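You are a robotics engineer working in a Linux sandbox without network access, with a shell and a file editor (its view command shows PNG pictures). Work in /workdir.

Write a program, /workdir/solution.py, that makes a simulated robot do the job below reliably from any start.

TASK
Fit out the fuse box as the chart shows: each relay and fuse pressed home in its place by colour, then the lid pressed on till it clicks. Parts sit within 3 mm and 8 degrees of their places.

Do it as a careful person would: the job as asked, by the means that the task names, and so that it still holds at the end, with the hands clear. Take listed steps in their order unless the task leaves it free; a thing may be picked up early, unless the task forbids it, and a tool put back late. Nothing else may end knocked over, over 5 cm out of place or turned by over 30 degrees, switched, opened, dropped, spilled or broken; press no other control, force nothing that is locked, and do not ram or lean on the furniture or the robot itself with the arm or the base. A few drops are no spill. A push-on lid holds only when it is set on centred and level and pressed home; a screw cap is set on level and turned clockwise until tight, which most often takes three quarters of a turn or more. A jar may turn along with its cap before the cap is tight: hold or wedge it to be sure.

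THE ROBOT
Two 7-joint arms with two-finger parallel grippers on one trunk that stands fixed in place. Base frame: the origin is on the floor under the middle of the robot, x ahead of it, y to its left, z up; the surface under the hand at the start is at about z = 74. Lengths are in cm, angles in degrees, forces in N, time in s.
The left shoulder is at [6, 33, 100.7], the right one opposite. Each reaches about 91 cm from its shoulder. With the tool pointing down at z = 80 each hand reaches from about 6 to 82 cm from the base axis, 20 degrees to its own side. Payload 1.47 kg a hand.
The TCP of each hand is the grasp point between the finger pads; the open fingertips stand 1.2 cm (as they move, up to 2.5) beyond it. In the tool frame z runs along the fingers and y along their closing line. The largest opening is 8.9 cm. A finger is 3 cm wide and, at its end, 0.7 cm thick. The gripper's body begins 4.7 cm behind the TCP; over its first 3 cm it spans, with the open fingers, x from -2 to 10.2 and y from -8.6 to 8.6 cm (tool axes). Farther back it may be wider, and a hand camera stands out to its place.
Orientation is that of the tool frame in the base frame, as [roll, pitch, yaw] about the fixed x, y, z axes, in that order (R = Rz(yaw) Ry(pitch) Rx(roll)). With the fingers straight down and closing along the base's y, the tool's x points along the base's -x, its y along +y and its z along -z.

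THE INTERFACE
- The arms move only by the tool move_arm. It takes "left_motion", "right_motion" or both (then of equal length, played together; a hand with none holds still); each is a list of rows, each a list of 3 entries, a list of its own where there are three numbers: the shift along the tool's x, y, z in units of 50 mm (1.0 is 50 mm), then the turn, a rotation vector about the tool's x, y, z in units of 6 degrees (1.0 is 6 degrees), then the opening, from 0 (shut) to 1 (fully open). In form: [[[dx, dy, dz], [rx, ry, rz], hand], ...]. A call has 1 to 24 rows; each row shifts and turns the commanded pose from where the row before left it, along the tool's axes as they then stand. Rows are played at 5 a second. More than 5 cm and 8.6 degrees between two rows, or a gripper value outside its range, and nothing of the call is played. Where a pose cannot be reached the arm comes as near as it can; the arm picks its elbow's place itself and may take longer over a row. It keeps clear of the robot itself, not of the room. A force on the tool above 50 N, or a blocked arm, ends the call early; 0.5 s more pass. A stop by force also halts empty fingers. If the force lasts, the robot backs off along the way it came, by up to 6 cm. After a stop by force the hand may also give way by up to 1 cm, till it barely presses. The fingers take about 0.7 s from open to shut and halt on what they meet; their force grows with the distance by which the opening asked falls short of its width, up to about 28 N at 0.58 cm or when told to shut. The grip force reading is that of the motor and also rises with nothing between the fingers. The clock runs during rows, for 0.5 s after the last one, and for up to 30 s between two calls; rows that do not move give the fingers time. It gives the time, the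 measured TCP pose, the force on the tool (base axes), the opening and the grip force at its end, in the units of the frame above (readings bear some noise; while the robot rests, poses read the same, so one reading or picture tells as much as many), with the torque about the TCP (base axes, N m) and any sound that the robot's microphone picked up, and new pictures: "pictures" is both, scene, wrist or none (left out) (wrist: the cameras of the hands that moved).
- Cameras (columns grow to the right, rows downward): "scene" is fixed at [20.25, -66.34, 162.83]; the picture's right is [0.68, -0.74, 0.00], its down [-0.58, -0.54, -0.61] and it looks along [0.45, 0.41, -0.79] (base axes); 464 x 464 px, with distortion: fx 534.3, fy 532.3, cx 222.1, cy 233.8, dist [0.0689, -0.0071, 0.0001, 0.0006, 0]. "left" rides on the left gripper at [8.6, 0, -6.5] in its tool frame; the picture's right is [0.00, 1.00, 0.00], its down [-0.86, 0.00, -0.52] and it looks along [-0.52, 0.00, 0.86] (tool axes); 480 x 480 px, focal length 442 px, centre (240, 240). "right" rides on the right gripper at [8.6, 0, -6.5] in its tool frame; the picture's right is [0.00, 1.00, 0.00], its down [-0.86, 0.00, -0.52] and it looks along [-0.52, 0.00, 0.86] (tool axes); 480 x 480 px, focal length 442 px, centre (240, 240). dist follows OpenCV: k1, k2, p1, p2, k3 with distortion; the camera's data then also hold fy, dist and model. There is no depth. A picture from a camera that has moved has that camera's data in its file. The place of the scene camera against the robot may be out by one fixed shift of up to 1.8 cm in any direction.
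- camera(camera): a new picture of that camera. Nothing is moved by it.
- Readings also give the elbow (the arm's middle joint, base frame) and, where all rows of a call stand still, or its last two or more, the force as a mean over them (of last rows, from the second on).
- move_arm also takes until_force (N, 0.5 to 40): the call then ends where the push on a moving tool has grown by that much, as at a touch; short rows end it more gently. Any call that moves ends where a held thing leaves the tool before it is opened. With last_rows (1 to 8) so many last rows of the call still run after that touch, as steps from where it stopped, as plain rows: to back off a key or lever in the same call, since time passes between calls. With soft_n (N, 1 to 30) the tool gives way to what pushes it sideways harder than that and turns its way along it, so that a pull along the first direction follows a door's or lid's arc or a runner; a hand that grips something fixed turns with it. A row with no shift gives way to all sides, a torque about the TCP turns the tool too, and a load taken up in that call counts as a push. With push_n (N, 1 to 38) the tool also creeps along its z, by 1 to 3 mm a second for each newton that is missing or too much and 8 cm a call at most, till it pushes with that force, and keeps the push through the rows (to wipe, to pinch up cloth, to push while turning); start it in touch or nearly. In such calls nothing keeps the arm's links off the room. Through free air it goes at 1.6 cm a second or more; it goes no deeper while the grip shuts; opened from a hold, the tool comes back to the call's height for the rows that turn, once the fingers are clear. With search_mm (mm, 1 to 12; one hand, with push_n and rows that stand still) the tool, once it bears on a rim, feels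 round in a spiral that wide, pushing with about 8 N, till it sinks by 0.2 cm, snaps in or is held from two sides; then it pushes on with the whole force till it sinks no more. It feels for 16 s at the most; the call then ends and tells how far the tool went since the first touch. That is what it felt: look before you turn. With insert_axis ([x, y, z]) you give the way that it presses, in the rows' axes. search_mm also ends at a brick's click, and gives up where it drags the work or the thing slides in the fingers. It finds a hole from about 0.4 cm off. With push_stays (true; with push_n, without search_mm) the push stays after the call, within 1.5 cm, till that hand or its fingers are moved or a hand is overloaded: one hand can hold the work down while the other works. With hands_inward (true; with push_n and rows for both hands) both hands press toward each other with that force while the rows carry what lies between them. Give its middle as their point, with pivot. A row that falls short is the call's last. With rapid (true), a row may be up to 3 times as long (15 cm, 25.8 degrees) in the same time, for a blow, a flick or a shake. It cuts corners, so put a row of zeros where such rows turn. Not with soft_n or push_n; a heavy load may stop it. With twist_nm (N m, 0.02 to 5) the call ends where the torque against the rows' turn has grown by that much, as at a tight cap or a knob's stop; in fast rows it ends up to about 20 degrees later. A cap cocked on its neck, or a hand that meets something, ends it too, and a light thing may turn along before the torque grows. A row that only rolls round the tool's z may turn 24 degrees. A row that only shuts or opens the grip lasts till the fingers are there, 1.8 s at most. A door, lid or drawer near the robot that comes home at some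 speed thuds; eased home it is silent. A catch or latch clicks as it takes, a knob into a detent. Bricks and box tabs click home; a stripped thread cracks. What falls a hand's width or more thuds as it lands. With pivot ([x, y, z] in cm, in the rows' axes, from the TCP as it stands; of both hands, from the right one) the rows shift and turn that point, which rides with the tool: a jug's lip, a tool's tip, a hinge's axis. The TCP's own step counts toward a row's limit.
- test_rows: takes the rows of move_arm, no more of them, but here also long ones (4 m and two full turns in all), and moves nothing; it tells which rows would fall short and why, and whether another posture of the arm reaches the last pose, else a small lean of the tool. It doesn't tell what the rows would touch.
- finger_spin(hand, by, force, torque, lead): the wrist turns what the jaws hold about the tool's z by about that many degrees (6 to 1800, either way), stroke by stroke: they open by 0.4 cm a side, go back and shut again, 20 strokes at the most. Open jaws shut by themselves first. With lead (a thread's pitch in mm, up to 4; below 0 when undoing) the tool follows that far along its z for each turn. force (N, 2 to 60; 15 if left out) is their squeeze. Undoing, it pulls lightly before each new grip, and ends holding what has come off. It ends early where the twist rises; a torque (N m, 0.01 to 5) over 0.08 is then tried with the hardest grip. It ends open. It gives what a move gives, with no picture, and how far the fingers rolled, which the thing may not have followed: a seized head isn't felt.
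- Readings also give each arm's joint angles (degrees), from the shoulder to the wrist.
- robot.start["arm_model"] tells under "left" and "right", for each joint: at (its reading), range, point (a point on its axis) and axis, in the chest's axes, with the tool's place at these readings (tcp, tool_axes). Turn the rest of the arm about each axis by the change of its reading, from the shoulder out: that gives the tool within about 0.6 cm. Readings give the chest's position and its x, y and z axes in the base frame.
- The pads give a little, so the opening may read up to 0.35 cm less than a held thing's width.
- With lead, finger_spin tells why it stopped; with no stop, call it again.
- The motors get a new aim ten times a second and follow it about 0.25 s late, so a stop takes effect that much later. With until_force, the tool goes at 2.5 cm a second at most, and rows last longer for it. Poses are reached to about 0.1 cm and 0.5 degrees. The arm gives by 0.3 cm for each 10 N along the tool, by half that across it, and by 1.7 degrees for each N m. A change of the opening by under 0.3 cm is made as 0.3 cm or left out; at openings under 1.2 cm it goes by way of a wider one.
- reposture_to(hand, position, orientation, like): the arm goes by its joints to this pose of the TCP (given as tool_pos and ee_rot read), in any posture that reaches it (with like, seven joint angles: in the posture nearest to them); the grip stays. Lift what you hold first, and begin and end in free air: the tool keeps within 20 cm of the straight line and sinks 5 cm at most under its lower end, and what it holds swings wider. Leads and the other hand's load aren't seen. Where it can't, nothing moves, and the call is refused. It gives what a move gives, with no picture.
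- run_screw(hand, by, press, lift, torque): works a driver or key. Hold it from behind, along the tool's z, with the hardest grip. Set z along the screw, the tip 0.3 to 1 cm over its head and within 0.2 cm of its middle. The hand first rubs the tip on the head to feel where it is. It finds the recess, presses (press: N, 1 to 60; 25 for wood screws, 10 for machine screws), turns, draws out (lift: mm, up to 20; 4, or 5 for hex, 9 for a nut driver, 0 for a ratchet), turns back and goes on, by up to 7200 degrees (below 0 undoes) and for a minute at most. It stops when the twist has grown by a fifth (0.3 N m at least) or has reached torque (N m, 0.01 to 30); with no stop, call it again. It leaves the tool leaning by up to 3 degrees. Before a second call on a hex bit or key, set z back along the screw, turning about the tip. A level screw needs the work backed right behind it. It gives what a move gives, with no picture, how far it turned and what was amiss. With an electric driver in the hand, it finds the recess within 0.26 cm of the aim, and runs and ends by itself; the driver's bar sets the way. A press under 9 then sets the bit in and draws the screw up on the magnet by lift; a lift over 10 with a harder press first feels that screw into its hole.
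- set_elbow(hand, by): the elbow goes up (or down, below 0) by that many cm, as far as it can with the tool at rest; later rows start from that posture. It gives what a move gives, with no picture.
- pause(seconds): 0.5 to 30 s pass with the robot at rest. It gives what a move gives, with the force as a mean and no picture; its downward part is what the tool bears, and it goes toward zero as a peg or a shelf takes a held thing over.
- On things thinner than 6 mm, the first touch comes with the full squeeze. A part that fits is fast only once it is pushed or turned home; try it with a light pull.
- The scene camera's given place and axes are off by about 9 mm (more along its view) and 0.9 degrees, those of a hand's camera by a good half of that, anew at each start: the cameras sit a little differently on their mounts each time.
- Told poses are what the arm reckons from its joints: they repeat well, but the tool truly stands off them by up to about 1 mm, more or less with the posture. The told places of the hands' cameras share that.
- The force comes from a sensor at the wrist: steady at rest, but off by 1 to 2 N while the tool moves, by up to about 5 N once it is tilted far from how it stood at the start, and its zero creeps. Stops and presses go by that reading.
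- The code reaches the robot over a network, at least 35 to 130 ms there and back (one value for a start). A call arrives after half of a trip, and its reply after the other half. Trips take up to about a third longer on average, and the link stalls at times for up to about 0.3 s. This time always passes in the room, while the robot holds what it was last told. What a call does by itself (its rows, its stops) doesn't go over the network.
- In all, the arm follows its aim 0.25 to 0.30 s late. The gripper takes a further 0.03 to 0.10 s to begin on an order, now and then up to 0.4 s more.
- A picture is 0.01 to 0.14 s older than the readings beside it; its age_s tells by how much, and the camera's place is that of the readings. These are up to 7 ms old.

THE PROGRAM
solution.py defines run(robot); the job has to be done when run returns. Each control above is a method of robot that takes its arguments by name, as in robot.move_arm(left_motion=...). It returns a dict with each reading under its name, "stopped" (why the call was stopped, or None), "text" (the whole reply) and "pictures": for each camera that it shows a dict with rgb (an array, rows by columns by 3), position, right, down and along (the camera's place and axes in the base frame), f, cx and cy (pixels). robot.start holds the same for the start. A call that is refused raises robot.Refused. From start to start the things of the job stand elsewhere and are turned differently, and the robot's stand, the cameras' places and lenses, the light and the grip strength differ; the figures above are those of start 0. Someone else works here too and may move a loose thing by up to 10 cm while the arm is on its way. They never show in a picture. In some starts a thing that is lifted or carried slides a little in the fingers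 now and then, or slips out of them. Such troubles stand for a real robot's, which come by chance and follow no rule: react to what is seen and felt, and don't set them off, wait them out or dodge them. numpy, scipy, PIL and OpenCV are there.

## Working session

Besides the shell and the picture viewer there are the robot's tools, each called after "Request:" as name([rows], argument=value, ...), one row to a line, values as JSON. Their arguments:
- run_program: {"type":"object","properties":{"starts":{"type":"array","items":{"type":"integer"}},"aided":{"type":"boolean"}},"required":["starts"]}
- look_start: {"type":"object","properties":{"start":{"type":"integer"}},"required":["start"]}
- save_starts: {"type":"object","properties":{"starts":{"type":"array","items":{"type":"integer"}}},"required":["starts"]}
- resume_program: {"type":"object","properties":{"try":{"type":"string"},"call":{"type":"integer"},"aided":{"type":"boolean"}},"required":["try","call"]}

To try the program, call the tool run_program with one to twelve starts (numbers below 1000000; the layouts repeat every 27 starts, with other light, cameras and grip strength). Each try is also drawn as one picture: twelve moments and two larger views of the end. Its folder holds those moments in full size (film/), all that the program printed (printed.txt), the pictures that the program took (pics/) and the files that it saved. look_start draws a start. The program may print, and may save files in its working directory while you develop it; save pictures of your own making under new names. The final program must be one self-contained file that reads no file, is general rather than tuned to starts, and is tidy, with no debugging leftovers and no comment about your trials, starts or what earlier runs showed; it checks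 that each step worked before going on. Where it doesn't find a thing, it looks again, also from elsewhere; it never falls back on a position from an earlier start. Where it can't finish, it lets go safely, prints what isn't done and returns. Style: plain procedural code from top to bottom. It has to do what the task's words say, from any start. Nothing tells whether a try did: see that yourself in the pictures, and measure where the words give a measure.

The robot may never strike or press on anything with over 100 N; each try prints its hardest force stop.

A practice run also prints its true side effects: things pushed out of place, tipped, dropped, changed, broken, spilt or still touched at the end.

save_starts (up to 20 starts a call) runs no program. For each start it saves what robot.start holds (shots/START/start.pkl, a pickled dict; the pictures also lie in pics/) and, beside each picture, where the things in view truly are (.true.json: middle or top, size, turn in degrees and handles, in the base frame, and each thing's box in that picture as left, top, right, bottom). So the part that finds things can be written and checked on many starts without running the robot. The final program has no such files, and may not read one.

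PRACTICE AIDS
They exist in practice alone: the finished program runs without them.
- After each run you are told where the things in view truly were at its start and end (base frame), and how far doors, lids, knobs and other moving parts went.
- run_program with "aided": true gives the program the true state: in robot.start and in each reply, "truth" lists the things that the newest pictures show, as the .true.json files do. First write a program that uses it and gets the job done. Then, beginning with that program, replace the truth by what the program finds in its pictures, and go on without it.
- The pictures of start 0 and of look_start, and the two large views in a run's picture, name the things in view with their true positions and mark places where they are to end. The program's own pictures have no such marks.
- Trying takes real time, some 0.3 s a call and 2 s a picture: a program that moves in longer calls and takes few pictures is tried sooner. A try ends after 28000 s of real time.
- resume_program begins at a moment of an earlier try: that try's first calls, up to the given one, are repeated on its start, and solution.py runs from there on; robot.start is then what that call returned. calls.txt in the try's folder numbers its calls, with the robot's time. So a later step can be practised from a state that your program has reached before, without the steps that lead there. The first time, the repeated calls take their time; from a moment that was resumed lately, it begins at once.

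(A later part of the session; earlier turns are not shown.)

```bash
cd /workdir && ls -la . src dev runs && cat src/a_head.py src/b_geom.py
```

```text
.:
total 60
drwxr-xr-x  9 agent agent  4096 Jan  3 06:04 .
drwxr-xr-x 22 root  root   4096 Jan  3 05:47 ..
drwxr-xr-x  2 agent agent  4096 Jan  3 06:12 dev
drwxr-xr-x  2 agent agent  4096 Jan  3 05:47 pics
drwxr-xr-x 16 agent agent  4096 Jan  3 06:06 runs
drwxr-xr-x 42 agent agent  4096 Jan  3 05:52 shots
-rw-r--r--  1 agent agent 24358 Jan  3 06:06 solution.py
drwxr-xr-x  2 agent agent  4096 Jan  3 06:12 src
drwxr-xr-x  3 agent agent  4096 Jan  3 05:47 start0
drwxr-xr-x  2 agent agent  4096 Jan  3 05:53 v

dev:
total 72
drwxr-xr-x 2 agent agent 4096 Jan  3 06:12 .
drwxr-xr-x 9 agent agent 4096 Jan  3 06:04 ..
-rw-r--r-- 1 agent agent 1353 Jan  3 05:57 ba0.py
-rw-r--r-- 1 agent agent 2293 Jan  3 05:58 ba1.py
-rw-r--r-- 1 agent agent 2278 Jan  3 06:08 col.py
-rw-r--r-- 1 agent agent 2332 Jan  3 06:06 collect.py
-rw-r--r-- 1 agent agent  169 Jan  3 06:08 data.py
-rw-r--r-- 1 agent agent  886 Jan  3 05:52 e1.py
-rw-r--r-- 1 agent agent 1256 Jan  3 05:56 e2.py
-rw-r--r-- 1 agent agent 2003 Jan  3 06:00 e3.py
-rw-r--r-- 1 agent agent  884 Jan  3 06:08 env.py
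-rw-r--r-- 1 agent agent 1972 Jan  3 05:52 lib0.py
-rw-r--r-- 1 agent agent 5510 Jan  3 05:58 lib1.py
-rw-r--r-- 1 agent agent 2127 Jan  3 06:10 meas.py
-rw-r--r-- 1 agent agent  774 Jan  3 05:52 mont.py
-rw-r--r-- 1 agent agent 2589 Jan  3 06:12 t1.py
-rw-r--r-- 1 agent agent  284 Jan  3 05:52 truth.py

runs:
total 64
drwxr-xr-x 16 agent agent 4096 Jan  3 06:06 .
drwxr-xr-x  9 agent agent 4096 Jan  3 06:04 ..
drwxr-xr-x  4 agent agent 4096 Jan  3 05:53 003_start0
drwxr-xr-x  4 agent agent 4096 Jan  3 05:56 004_start0
drwxr-xr-x  4 agent agent 4096 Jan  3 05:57 005_start0
drwxr-xr-x  4 agent agent 4096 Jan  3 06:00 006_start0
drwxr-xr-x  4 agent agent 4096 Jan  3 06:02 007_start0
drwxr-xr-x  4 agent agent 4096 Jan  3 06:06 008_start5
drwxr-xr-x  4 agent agent 4096 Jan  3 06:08 009_start12
drwxr-xr-x  4 agent agent 4096 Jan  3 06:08 009_start14
drwxr-xr-x  4 agent agent 4096 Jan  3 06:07 009_start16
drwxr-xr-x  4 agent agent 4096 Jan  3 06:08 009_start17
drwxr-xr-x  4 agent agent 4096 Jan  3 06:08 009_start2
drwxr-xr-x  4 agent agent 4096 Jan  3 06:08 009_start21
drwxr-xr-x  4 agent agent 4096 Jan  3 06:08 009_start25
drwxr-xr-x  4 agent agent 4096 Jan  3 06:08 009_start7

src:
total 64
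drwxr-xr-x 2 agent agent  4096 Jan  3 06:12 .
drwxr-xr-x 9 agent agent  4096 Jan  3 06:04 ..
-rw-r--r-- 1 agent agent  2965 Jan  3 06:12 a_head.py
-rw-r--r-- 1 agent agent  2286 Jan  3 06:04 b_geom.py
-rw-r--r-- 1 agent agent  9941 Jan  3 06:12 c_arm.py
-rw-r--r-- 1 agent agent  8838 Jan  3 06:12 d_cam.py
-rw-r--r-- 1 agent agent 15046 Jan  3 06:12 e_parts.py
-rw-r--r-- 1 agent agent  4590 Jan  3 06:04 f_box.py
"""Fits out a fuse box as its chart shows and presses the lid on.

Lengths are in cm and angles in degrees. A pose is a 4 x 4 matrix. A part's own frame lies in the
middle of the underside of its body, with z toward its top and x as the box's x once it is fitted.
"""
from itertools import product
from types import SimpleNamespace

import cv2
import numpy as np
from scipy.ndimage import gaussian_filter1d
from scipy.optimize import least_squares
from scipy.spatial.transform import Rotation

OTHER = {"left": "right", "right": "left"}
SIDE = {"left": 1, "right": -1}
FULL_OPENING = 8.9

# The box's frame lies in the middle of its top face, with x from the fuse rows to the relay row.
BOX_HEIGHT = 4.4
PLACES = {f"R{i + 1}": (4.2, 7.5 - 5.0 * i) for i in range(4)}
PLACES.update({f"F{i + 6}": (-0.4, 5.4 - 3.6 * i) for i in range(4)})
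PLACES.update({f"F{i + 1}": (-4.4, 7.2 - 3.6 * i) for i in range(5)})
# The printed outlines of a place's slots: x, y and the half lengths along x and y.
OUTLINES = {"F": [(-0.824, 0, 0.5, 0.17), (0.824, 0, 0.5, 0.17)],
            "R": [(0.835, 0, 0.15, 0.41), (-0.8, 0, 0.41, 0.15), (0, 0.836, 0.41, 0.15), (0, -0.836, 0.41, 0.15)]}
SLOTS = np.array([(x + dx, y + dy, a, b) for name, (x, y) in PLACES.items() for dx, dy, a, b in OUTLINES[name[0]]])

# Shapes are lists of blocks, each given by two opposite corners.
BOX_BODY = [((-6.9, -10.7, -4.4), (6.9, 10.7, 0))]
BOX_PLATE = [((-8.2, -14, -4.4), (8.2, 14, -4))]
BOX_STUDS = [((1.6, 10.7, -3.4), (3.2, 12.4, -1.6)), ((1.3, -13, -3.7), (3.5, -10.7, -1.3))]
BOX_BOLTS = [((x - 0.7, y - 0.7, -4), (x + 0.7, y + 0.7, -3.4)) for x in (-7.05, 7.05) for y in (-12.95, 12.95)]
BOX_SHAPE = BOX_BODY + BOX_PLATE + BOX_STUDS + BOX_BOLTS
RACK_HEIGHT = 1.7
RACK_BODY = [((-4.5, -9.2, -1.7), (4.5, 9.2, 0))]
RACK_SHAPE = RACK_BODY + [((-0.9, -10.6, -1.7), (0.9, 10.6, -1.3))]
# The chart's frame lies in the middle of its lower edge, with x up its face.
CHART_SHAPE = [((0, -21.3, -9), (31, 21.3, 0))]
CHART_LEAN = 60.5
CHART_PLACES = {name: (15.25 + 1.56 * x, 1.56 * y, 0) for name, (x, y) in PLACES.items()}

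# What the fingers take a thing by, and what stands out from that.
BODY = {"fuse": [((-1.44, -0.33, 0), (1.44, 0.33, 1.85)), ((-1.46, -0.445, 1.8), (1.46, 0.445, 2.16))],
        "relay": [((-1.4, -1.4, 0), (1.4, 1.4, 2.55))],
        "lid": [((-0.8, -3.5, 0), (0.8, 3.5, 1.8))]}
BELOW = {"fuse": [((-1.23, -0.04, -1.27), (-0.42, 0.04, 0)), ((0.42, -0.04, -1.27), (1.23, 0.04, 0))],
         "relay": [((-1, -1, -1.15), (1, 1, 0))],
         "lid": [((-7.35, -11.15, -4.4), (7.35, 11.15, 0))]}
# The families of colour that are told apart pixel by pixel, and the kinds of part in each.
FAMILIES = {"green": ["fuse"], "blue": ["fuse"], "yellow": ["fuse"], "red": ["fuse"], "purple": ["fuse"],
            "rust": ["fuse", "relay"], "dark": ["relay"], "pale": ["relay"]}


class Setback(Exception):
    """A step did not work, so that the things have to be looked at anew."""


# ---------------------------------------------------------------- geometry

def shift(x, y, z):
    pose = np.eye(4)
    pose[:3, 3] = x, y, z
    return pose


def spin(rotation_vector):
    pose = np.eye(4)
    pose[:3, :3] = cv2.Rodrigues(np.radians(np.asarray(rotation_vector, float)))[0]
    return pose


def about_x(angle):
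    return spin((angle, 0, 0))


def about_y(angle):
    return spin((0, angle, 0))


def about_z(angle):
    return spin((0, 0, angle))


def nudge(six):
    """The pose of three shifts and a rotation vector."""
    return shift(*six[:3]) @ spin(six[3:])


def inverse(pose):
    return np.linalg.inv(pose)


def apply(pose, points):
    return np.asarray(points, float) @ pose[:3, :3].T + pose[:3, 3]


def turn_between(first, second):
    """The rotation vector that leads from one pose to the other, in the first one's axes."""
    return Rotation.from_matrix(first[:3, :3].T @ second[:3, :3]).as_rotvec(degrees=True)


def heading(vector):
    return np.degrees(np.arctan2(vector[1], vector[0]))


def wrap(angle):
    return (angle + 180) % 360 - 180


def length(vector):
    return float(np.linalg.norm(vector))


def corners(block):
    return np.array(list(product(*zip(*block))), float)


def skin(block, spacing):
    """Points spread over the surface of a block."""
    low, high = np.array(block, float)
    lines = [np.linspace(a, b, int(np.ceil((b - a) / spacing)) + 1) for a, b in zip(low, high)]
    points = np.stack(np.meshgrid(*lines), -1).reshape(-1, 3)
    return points[((points == low) | (points == high)).any(1)]


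def solids_of(pose, shape):
    """A shape at a pose, as clearance takes it: each block's middle pose and its half sizes."""
    return [(pose @ shift(*np.mean(block, 0)), np.ptp(block, axis=0) / 2) for block in shape]


def clearance(points, solids):
    """The least distance from the points to the solids, below zero for a point within one."""
    least = np.inf
    for pose, half in solids:
        excess = np.abs((points - pose[:3, 3]) @ pose[:3, :3]) - half
        deepest = np.maximum(np.maximum(excess[:, 0], excess[:, 1]), excess[:, 2]).min()
        if deepest < least:
            least = min(least, deepest if deepest < 0 else np.sqrt((np.maximum(excess, 0) ** 2).sum(1).min()))
    return least
```

```bash
cd /workdir && cat src/c_arm.py
```

```text
# ---------------------------------------------------------------- the arms' shape and reach

POINTING_DOWN = about_x(180)


def fingertip(opening):
    """How far the fingertips stand beyond the TCP; they swing on links 5.47 cm long."""
    return np.sqrt(5.47 ** 2 - (opening / 2 - 0.9) ** 2) - 2.95


def finger_shape(opening):
    """Both fingers: pad, its backing, knuckle and outer link."""
    y, z = opening / 2, fingertip(opening)
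    one = [((-1.5, y, z - 4), (1.5, y + 0.7, z)), ((-1, y, z - 4), (1, y + 1.25, z - 0.9)),
           ((-1.5, y + 0.3, z - 7), (1.5, y + 1.9, z - 3.7)), ((-0.7, y + 1.9, z - 8), (0.7, y + 4.9, z - 5.2))]
    return one + [((a[0], -b[1], a[2]), (b[0], -a[1], b[2])) for a, b in one]


# The gripper's body, the wrist, the camera, its stalk and the case at the back.
HAND_SHAPE = [((-2.9, -5.4, -8), (2.9, 5.4, -4.7)), ((-4.3, -5.6, -24), (4.3, 5.6, -8)),
              ((7.4, -1.6, -10), (11.1, 1.6, -5.7)), ((3.5, -0.8, -13), (8, 0.8, -8)),
              ((-6, -1.9, -12), (-3, 1.9, -7.7))]
HAND_SKIN = np.vstack([skin(block, 1.8) for block in HAND_SHAPE])


def finger_skin(opening, spacing=0.5):
    return np.vstack([skin(block, spacing * (1 if i % 4 < 2 else 2)) for i, block in enumerate(finger_shape(opening))])


def chain(job, hand, angles):
    """The tool's pose and each joint's point and axis at these joint angles."""
    model = job.arm_model[hand]
    pose, points, axes = job.chest, [], []
    for point, axis, change in zip(np.array(model["point"]), np.array(model["axis"]), angles - model["at"]):
        points.append(apply(pose, point))
        axes.append(pose[:3, :3] @ axis)
        joint = spin(axis * change)
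        joint[:3, 3] = point - joint[:3, :3] @ point
        pose = pose @ joint
    tool = shift(*model["tcp"])
    tool[:3, :3] = np.transpose(model["tool_axes"])
    return pose @ tool, np.array(points), np.array(axes)


def shoulder(job, hand):
    return apply(job.chest, job.arm_model[hand]["point"][0])


def spare_reach(job, hand, pose):
    """By how much the arm could still stretch with the tool at this pose."""
    span = apply(pose, (0, 0, -24.7)) - shoulder(job, hand)
    along = span @ pose[:3, 2]
    return 64.0 - np.hypot(along, np.sqrt(max(span @ span - along ** 2, 0)) - 7.6)


def tilt_of(pose):
    return np.degrees(np.arccos(np.clip(-pose[2, 2], -1, 1)))


def twist_of(job, hand, pose):
    """About the last joint's turn: zero where the camera is on the side away from the shoulder."""
    level_x = pose[:3, 0] + pose[2, 0] / (1 - pose[2, 2]) * (pose[:3, 2] - (0, 0, 1))
    return wrap(heading(level_x) - heading(apply(pose, (0, 0, -12)) - shoulder(job, hand)))


def awkwardness(job, hand, pose):
    """A quick measure of how hard a pose is for the arm; endless where it is out of the question."""
    spare, tilt = spare_reach(job, hand, pose), tilt_of(pose)
    if spare < 0 or tilt > 66:
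        return np.inf
    twist = abs(twist_of(job, hand, pose))
    return np.inf if twist > 160 else (tilt / 40) ** 2 + (twist / 130) ** 4 + twist / 500 + max(0, 1 - spare / 2)


def posture(job, hand, pose):
    """Joint angles with the elbow up that reach the pose, or None."""
    bearing = heading(apply(pose, (0, 0, -24.7)) - shoulder(job, hand))
    easy = np.array([-SIDE[hand] * bearing, 10, 0, 110, 0, 40, SIDE[hand] * twist_of(job, hand, pose)])
    stiffness = (0.004 * np.array([0.3, 0.05, 0.5, 0.05, 0.5, 0.05, 0.1])) ** 2
    angles = easy
    for step in range(45):
        reached, points, axes = chain(job, hand, angles)
        miss = np.r_[pose[:3, 3] - reached[:3, 3], reached[:3, :3] @ turn_between(reached, pose) / 2]
        slope = np.vstack([np.radians(np.cross(axes, reached[:3, 3] - points)).T, axes.T / 2])
        damping = 0.02 * 0.5 ** step + 2e-5 + 1e-3 * min(length(miss), 3)
        change = np.linalg.solve(slope.T @ slope + np.diag(stiffness + damping),
                                 slope.T @ miss + stiffness * (easy - angles))
        if length(miss) < 0.03 and step > 11 and np.abs(change).max() < 1:
            break
        change *= min(1, 25 / np.abs(change).max())
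        angles = np.clip(angles + change, [-160, -100, -120, 28, -160, -75, -166], [160, 105, 120, 149, 160, 140, 166])
    return angles if length(miss) < 0.1 else None


def arm_clearance(job, hand, angles, solids):
    """The room that the elbow, the forearm and the wrist have."""
    points = chain(job, hand, angles)[1]
    return clearance(np.vstack([np.linspace(points[3], points[5], 6), points[6]]), solids) - 8


def can_reach(job, hand, pose):
    if awkwardness(job, hand, pose) == np.inf:
        return False
    angles = posture(job, hand, pose)
    return angles is not None and arm_clearance(job, hand, angles, obstacles(job)) > 1


def obstacles(job, but=None):
    """The solids of the table and of all that is known to be on it."""
    solids = [(shift(0, 0, job.table - 50), np.array([300, 300, 50]))]
    for pose, shape in ((job.box, BOX_SHAPE), (job.rack, RACK_SHAPE), (job.chart, CHART_SHAPE)):
        if pose is not None:
            solids += solids_of(pose, shape)
    for thing in job.loose + list(job.fitted.values()):
        if thing is not but:
            solids += solids_of(thing.pose, thing.shape)
    return solids


# ---------------------------------------------------------------- moving

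def command(job, control, **arguments):
    """Calls one of the robot's controls and keeps its readings."""
    try:
        reply = getattr(job.robot, control)(**arguments)
    except job.robot.Refused as refusal:
        raise Setback(f"{control} was refused: {refusal}") from None
    job.readings.update(reply)
    return reply


def tool_pose(job, hand):
    pose = shift(*job.readings[hand + "_tool_pos"])
    pose[:3, :3] = Rotation.from_euler("xyz", job.readings[hand + "_ee_rot"], degrees=True).as_matrix()
    return pose


def joint_angles(job, hand):
    return np.array(job.readings[hand + "_joint angles"])


def width(job, hand):
    return job.readings[hand + "_width"]


def play(job, hand, steps, **options):
    """Plays steps of a shift and a turn in the tool's axes, up to a stop."""
    rows = [[(np.array(move) / 5).tolist(), (np.array(turn) / 6).tolist(), job.opening[hand] / FULL_OPENING]
            for move, turn in steps]
    for first in range(0, len(rows), 24):
        reply = command(job, "move_arm", **{hand + "_motion": rows[first:first + 24]}, **options)
        if reply["stopped"]:
            break
    return reply


STAND_STILL = [((0, 0, 0), (0, 0, 0))]


def set_opening(job, hand, opening):
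    if opening != job.opening[hand]:
        job.opening[hand] = float(opening)
        play(job, hand, STAND_STILL * 2)


def glide(job, hand, goal, pace=2.0, **options):
    """Moves the tool along a straight line, by pace cm a row; tells whether it went unstopped."""
    start = tool_pose(job, hand)
    way, turn = goal[:3, 3] - start[:3, 3], turn_between(start, goal)
    count = int(max(length(way) / pace, length(turn) / 6)) + 1
    steps = [(way @ (start @ spin(turn * i / count))[:3, :3] / count, turn / count) for i in range(count)]
    return not play(job, hand, steps + STAND_STILL, **options)["stopped"]


def settle(job, hand, goal):
    """Takes out what a move has left of its way."""
    for _ in range(3):
        if length(tool_pose(job, hand)[:3, 3] - goal[:3, 3]) < 0.07:
            break
        glide(job, hand, goal, 0.5, until_force=8)
    if length(tool_pose(job, hand)[:3, 3] - goal[:3, 3]) > 0.3:
        raise Setback(f"the {hand} hand did not get to its place")


def carried_skin(job, hand):
    """Points on the hand and on what it holds, in the tool's frame."""
    points = [HAND_SKIN, finger_skin(width(job, hand), 1.0)]
    if job.held[hand]:
        points += [apply(job.held[hand].in_hand, skin(block, 1.5)) for block in job.held[hand].shape]
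    return np.vstack(points)


def swing_is_clear(job, hand, first, last):
    """Whether the straight way between two postures keeps off everything."""
    points, solids = carried_skin(job, hand), obstacles(job)
    postures = np.linspace(first, last, int(np.abs(last - first).max() / 4) + 3)
    room = [clearance(apply(chain(job, hand, angles)[0], points), solids) for angles in postures]
    return (min(room) > max(0.8, min(2.5, room[0] - 0.3, room[-1] - 0.3))
            and all(arm_clearance(job, hand, angles, solids) > 0 for angles in postures[1::2]))


def swing(job, hand, angles):
    pose = chain(job, hand, angles)[0]
    reply = command(job, "reposture_to", hand=hand, position=pose[:3, 3].tolist(), like=angles.tolist(),
                    orientation=Rotation.from_matrix(pose[:3, :3]).as_euler("xyz", degrees=True).tolist())
    if reply["stopped"]:
        raise Setback(reply["stopped"])


def travel(job, hand, goal):
    """Goes to a pose in free air, by way of higher and nearer poses where something is in between."""
    start, first, last = tool_pose(job, hand), joint_angles(job, hand), posture(job, hand, goal)
    if last is None:
        raise Setback(f"a pose is out of the {hand} hand's reach")
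    for up, back in ((0, 0), (4, 0), (8, 3), (13, 10), (18, 20)):
        above = [posture(job, hand, shift(-back * (pose[0, 3] > 55), 0, up) @ pose) for pose in (start, goal) if up]
        above = [angles for angles in above if angles is not None]
        for detour in [[angles] for angles in above] + [above]:
            route = [first, *detour, last]
            if all(swing_is_clear(job, hand, a, b) for a, b in zip(route, route[1:])):
                for angles in route[1:]:
                    swing(job, hand, angles)
                return
    raise Setback(f"the {hand} hand has no clear way")


def park(job, hand):
    """Takes a hand out of the other one's way."""
    rest = shift(40, 42 * SIDE[hand], job.table + 25) @ POINTING_DOWN
    if length(tool_pose(job, hand)[:3, 3] - rest[:3, 3]) > 2:
        travel(job, hand, rest)
```

```bash
cd /workdir && cat src/d_cam.py src/f_box.py
```

```text
# ---------------------------------------------------------------- pictures

def told_camera(picture):
    pose = shift(*picture["position"])
    pose[:3, :3] = np.transpose([picture["right"], picture["down"], picture["along"]])
    return pose


def develop(view, tint=None):
    """Sorts the pixels into families of colour, with the table's wood as the reference for cast and brightness."""
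    logs = np.log(cv2.GaussianBlur(view.rgb, (0, 0), 0.9) + 4)
    chroma = logs[..., :2] - logs[..., 1:]
    view.tint = np.median(chroma[:300:3, ::3], (0, 1)) if tint is None else tint
    wood = (np.abs(chroma - view.tint).max(2) < 0.08) & (view.rgb[..., 1] > 45)
    plenty = wood.mean() > 0.08
    redness, yellowness = np.moveaxis(chroma - (np.median(chroma[wood], 0) if plenty else view.tint), 2, 0)
    view.light = logs[..., 1] - (np.median(logs[wood, 1]) if plenty else np.log(110))
    view.red_light = view.light + redness
    hue = heading((redness + 0.21, yellowness + 0.27))
    strength = np.hypot(redness + 0.21, yellowness + 0.27)
    bluish = (hue > -160) & (hue < -88) & (strength > 0.2)
    blue = bluish & ((yellowness < -0.74) | ((yellowness < -0.5) & (view.light - yellowness > 0.42)))
    view.masks = {
        "green": (hue > 110) & (strength > 0.35),
        "blue": blue,
        "plate": bluish & ~blue,
        "purple": (hue > -82) & (hue < -25) & (strength > 0.4),
        "red": (hue > -22) & (hue < 20) & (strength > 0.6),
        "rust": (hue > 20) & (hue < 62) & (redness - 0.35 * yellowness > 0.09) & (strength > 0.38),
        "yellow": (hue > 66) & (hue < 105) & (yellowness > 0.22),
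        "pale": (strength < 0.18) & (view.light > -0.35),
        "dark": ((strength < 0.18) & (view.light <= -0.35)) | ((strength < 0.26) & (view.light < -1)),
        "wood": np.hypot(redness, yellowness) < 0.12}
    return view


def take_picture(job, hand):
    picture = command(job, "camera", camera=hand)["pictures"][hand]
    told = told_camera(picture)
    view = SimpleNamespace(hand=hand, rgb=np.asarray(picture["rgb"], np.float32), told=told,
                           pose=told @ job.mount[hand], focal=picture["f"],
                           middle=np.array([picture["cx"], picture["cy"]]) - 0.5,
                           tool=tool_pose(job, hand), opening=width(job, hand))
    job.tint[hand] = develop(view, job.tint[hand]).tint
    return view


def project(view, points):
    local = (points - view.pose[:3, 3]) @ view.pose[:3, :3]
    return local[..., :2] / np.maximum(local[..., 2:], 0.5) * view.focal + view.middle


def on_level(view, pixel, height):
    """The point at this height that a pixel shows."""
    ray = view.pose[:3, :3] @ np.r_[(pixel - view.middle) / view.focal, 1]
    return view.pose[:3, 3] + ray * (height - view.pose[2, 3]) / min(ray[2], -0.05)


def sample(image, pixels):
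    pixels = np.asarray(pixels, np.float32)
    return cv2.remap(image, pixels[..., 0], pixels[..., 1], cv2.INTER_LINEAR)


def in_picture(view, pixels, margin=2):
    return ((pixels > margin) & (pixels < np.array(view.rgb.shape[1::-1]) - 1 - margin)).all(-1)


def grid(half_x, half_y, step):
    """Points of a frame's xy plane, with x along the rows."""
    x, y = (np.arange(-round(half / step), round(half / step) + 1) * step for half in (half_x, half_y))
    return np.stack(np.meshgrid(x, y, [0], indexing="ij"), -1)[:, :, 0]


def silhouette(view, pose, shape, grow=0.0):
    mask = np.zeros(view.rgb.shape[:2], np.uint8)
    for low, high in shape:
        pixels = project(view, apply(pose, corners((np.subtract(low, grow), np.add(high, grow)))))
        cv2.fillConvexPoly(mask, cv2.convexHull(np.round(pixels * 8).astype(np.int32)), 1, shift=3)
    return mask > 0


def pixels_per_cm(view, point):
    return view.focal / max((point - view.pose[:3, 3]) @ view.pose[:3, 2], 5)


def tidied(mask, fill, thin):
    """The mask with gaps up to one size in pixels filled, and then without strands up to the other size."""
    mask = mask.astype(np.uint8)
    for operation, size in ((cv2.MORPH_CLOSE, fill), (cv2.MORPH_OPEN, thin)):
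        disc = cv2.getStructuringElement(cv2.MORPH_ELLIPSE, (int(size / 2) * 2 + 1,) * 2)
        mask = cv2.morphologyEx(mask, operation, disc)
    return mask > 0


def own_fingers(view):
    return silhouette(view, view.tool, [block for i, block in enumerate(finger_shape(view.opening)) if i % 4 < 3], 0.2)


def rim(view, pose, shape):
    """Points of a shape along its outline in a picture, and the outline's outward directions there."""
    points, normals = [], []
    for block in shape:
        ends = corners(block)
        pixels = project(view, apply(pose, ends))
        ring = cv2.convexHull(pixels.astype(np.float32), returnPoints=False).ravel()
        for first, second in zip(ring, np.roll(ring, -1)):
            side = pixels[second] - pixels[first]
            normal = np.array([side[1], -side[0]]) / max(length(side), 1e-6)
            count = int(min(length(side) / 3, 24))
            for share in 0.05 + 0.9 * (np.arange(count) + 0.5) / max(count, 1):
                points.append(ends[first] + share * (ends[second] - ends[first]))
                normals.append(normal * np.sign(normal @ (pixels[first] - pixels.mean(0))))
    points, normals = np.reshape(points, (-1, 3)), np.reshape(normals, (-1, 2))
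    outside = project(view, apply(pose, points)) + 2.5 * normals
    keep = in_picture(view, outside, 4)
    keep[keep] = ~silhouette(view, pose, shape)[tuple(np.round(outside[keep]).astype(int).T[::-1])]
    return points[keep], normals[keep]


def fit_outline(view, mask, pose, shape, pivot, freedom, reach, hidden=None):
    """Moves a shape onto the mask's sharp edges; gives its pose and the share of its outline that lies on them.

    freedom holds the likely size of each shift and turn in the pivot's axes; reach is the way, in
    pixels, that is searched at first.
    """
    def moved(values):
        return pivot @ nudge(values * freedom) @ inverse(pivot) @ pose

    def misfit(values):
        return np.r_[((project(view, apply(moved(values), points)) - found) * normals).sum(1)[clear], values]

    values, share = np.zeros(6), 0.0
    for span in (reach, reach / 2, reach / 4, 2):
        points, normals = rim(view, moved(values), shape)
        pixels = project(view, apply(moved(values), points))
        if hidden is not None and len(points):
            shown = sample(hidden.astype(np.float32), (pixels + normals)[None])[0] == 0
            points, normals, pixels = points[shown], normals[shown], pixels[shown]
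        if len(points) < 6:
            return pose, 0.0
        offsets = np.arange(-2 * int(span) - 6, 2 * int(span) + 7) / 2
        lines = pixels[:, None] + normals[:, None] * offsets[:, None]
        leaving = -gaussian_filter1d(sample(mask.astype(np.float32), lines), 5, 1, order=1, mode="nearest")
        sharp = np.linalg.norm(gaussian_filter1d(sample(view.rgb, lines), 1.5, 1, order=1), axis=2)
        best = (leaving * (sharp + 0.3)).argmax(1)
        found, clear = lines[np.arange(len(best)), best], leaving[np.arange(len(best)), best] > 0.04
        fit = least_squares(misfit, values, loss="cauchy", f_scale=max(1.0, span / 3), xtol=1e-3)
        values, share = fit.x, (np.abs(fit.fun[:-6]) < 1.6).sum() / len(points)
    return moved(values), share


def viewpoints(job, hand, target, distance, slants=(0, 12, 24, 36, 48), toward=None):
    """Tool poses from which the hand's camera looks at the target, the steep and easy ones first."""
    points, solids, found = carried_skin(job, hand), obstacles(job), []
    for slant, roll in product(slants, range(0, 360, 30)):
        for side in np.radians(range(0, 360, 45) if slant else [0]):
            camera = (shift(*target) @ spin((slant * np.cos(side), slant * np.sin(side), 0)) @ about_z(roll)
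                      @ POINTING_DOWN @ shift(0, 0, -distance))
            pose = camera @ inverse(job.camera_on_tool[hand])
            if toward is None or abs(wrap(heading(camera[:3, 2]) - toward)) < 30:
                found.append((awkwardness(job, hand, pose) + slant / 12, pose))
    for cost, pose in sorted(found, key=lambda entry: entry[0]):
        if cost < np.inf and clearance(apply(pose, points), solids) > 2:
            yield pose


def look_from(job, hand, pose):
    park(job, OTHER[hand])
    travel(job, hand, pose)
    play(job, hand, STAND_STILL)
    return take_picture(job, hand)


def look_at(job, hands, target, distance, **choice):
    """A picture of the target by the first of these hands that can take one."""
    for hand, farther in product(hands, (0, 5, 12)):
        for pose in viewpoints(job, hand, target, distance + farther, **choice):
            if can_reach(job, hand, pose):
                return look_from(job, hand, pose)
    raise Setback("a place cannot be looked at")


# ---------------------------------------------------------------- the box, which also calibrates the cameras

def outline_drawing(points, slots, blur):
    """How the slots' bright outlines look at these points of the box's top."""
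    drawing = np.zeros(points.shape[:2], np.float32)
    for x, y, half_x, half_y in slots:
        off = np.maximum(np.abs(points[..., 0] - x) - half_x, np.abs(points[..., 1] - y) - half_y)
        drawing += np.exp(-0.5 * (off / blur) ** 2)
    return drawing


def best_match(image, drawing, step):
    """How well the drawing matches at best, and how far from the image's middle."""
    scores = cv2.matchTemplate(image, drawing, cv2.TM_CCOEFF_NORMED)
    row, column = np.add(np.unravel_index(scores[1:-1, 1:-1].argmax(), np.subtract(scores.shape, 2)), 1)
    fine = [np.clip((a - c) / min(2 * (a - 2 * b + c), -1e-6), -1, 1)
            for a, b, c in (scores[row - 1:row + 2, column], scores[row, column - 1:column + 2])]
    return scores[row, column], (np.add((row, column), fine) - np.subtract(scores.shape, 1) / 2) * step


def match_slots(view, box, turns):
    """The score and the pose, near the given one, at which the whole pattern of slots fits best."""
    grey = view.rgb.mean(2)
    size = int(0.3 * view.focal / length(view.pose[:3, 3] - box[:3, 3])) * 2 + 1
    lines = np.minimum(cv2.morphologyEx(grey, cv2.MORPH_TOPHAT, np.ones((size, size))), 60)
    drawing = outline_drawing(grid(6, 9.2, 0.05), SLOTS, 0.1)
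    fits = []
    for turn in turns:
        image = sample(lines, project(view, apply(box @ about_z(turn), grid(8.5, 11.7, 0.05))))
        score, (x, y) = best_match(cv2.GaussianBlur(image, (0, 0), 1.5), drawing, 0.05)
        fits.append((score, box @ about_z(turn) @ shift(x, y, 0)))
    return max(fits, key=lambda fit: fit[0])


def spot_slots(view, box, within):
    """The slots that a picture shows: their points on the box and their pixels."""
    grey, points, pixels = view.rgb.mean(2), [], []
    for x, y, a, b in SLOTS:
        patch = project(view, apply(box @ shift(x, y, 0), grid(a + 0.2 + within, b + 0.2 + within, 0.02)))
        drawing = outline_drawing(grid(a + 0.2, b + 0.2, 0.02), [(0, 0, a, b)], 0.05)
        score, (dx, dy) = best_match(sample(grey, patch), drawing, 0.02)
        if score > 0.6 and in_picture(view, patch).all():
            points.append((x, y, 0))
            pixels.append(project(view, apply(box, (x + dx, y + dy, 0))))
    return np.reshape(points, (-1, 3)), np.reshape(pixels, (-1, 2))


def varied_viewpoints(job, hand, count):
    """Reachable views of the box that differ from each other as much as they can."""
    poses = [pose for distance in (21, 28, 34) for pose in viewpoints(job, hand, job.box[:3, 3], distance, (0, 20, 32, 44))]
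    remote = np.array([length(pose[:3, 3] - job.box[:3, 3]) for pose in poses])
    traits = np.array([np.r_[pose[:3, 0], 2.5 * pose[:3, 2]] for pose in poses])
    novelty, chosen = np.full(len(poses), 9.0), []
    while len(chosen) < count and (novelty > 0).any():
        best = np.argmax(novelty / (remote + 15))
        novelty[best] = 0
        if can_reach(job, hand, poses[best]):
            chosen.append(poses[best])
            novelty = np.minimum(novelty, np.linalg.norm(traits - traits[best], axis=1))
    return sorted(chosen, key=lambda pose: twist_of(job, hand, pose))


def calibrate(job, hand):
    """Finds how the hand's camera sits on its mount, and gives the box's pose as this arm reckons it."""
    sightings = []
    for pose in varied_viewpoints(job, hand, 7):
        try:
            view = look_from(job, hand, pose)
        except Setback:
            continue
        points, pixels = spot_slots(view, match_slots(view, job.box, (-1, 0, 1))[1], 0.36)
        if len(points) >= 12:
            sightings.append((view, points, pixels))
    if len(sightings) < 4:
        raise Setback(f"the {hand} camera does not see the box's slots")

    def misfit(values):
        box, errors = job.box @ shift(*values[6:9]) @ about_z(values[9]), []
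        for view, points, pixels in sightings:
            view.pose = view.told @ nudge(values[:6])
            errors.append((project(view, apply(box, points)) - pixels).ravel())
        return np.concatenate(errors + [values[:6] * (4, 4, 2, 2, 2, 2)])

    fit = least_squares(misfit, least_squares(misfit, np.zeros(10)).x, loss="soft_l1")
    if np.median(np.abs(fit.fun)) > 1:
        raise Setback(f"the {hand} camera's pictures of the box do not agree")
    job.mount[hand] = nudge(fit.x[:6])
    return job.box @ shift(*fit.x[6:9]) @ about_z(fit.x[9])
```

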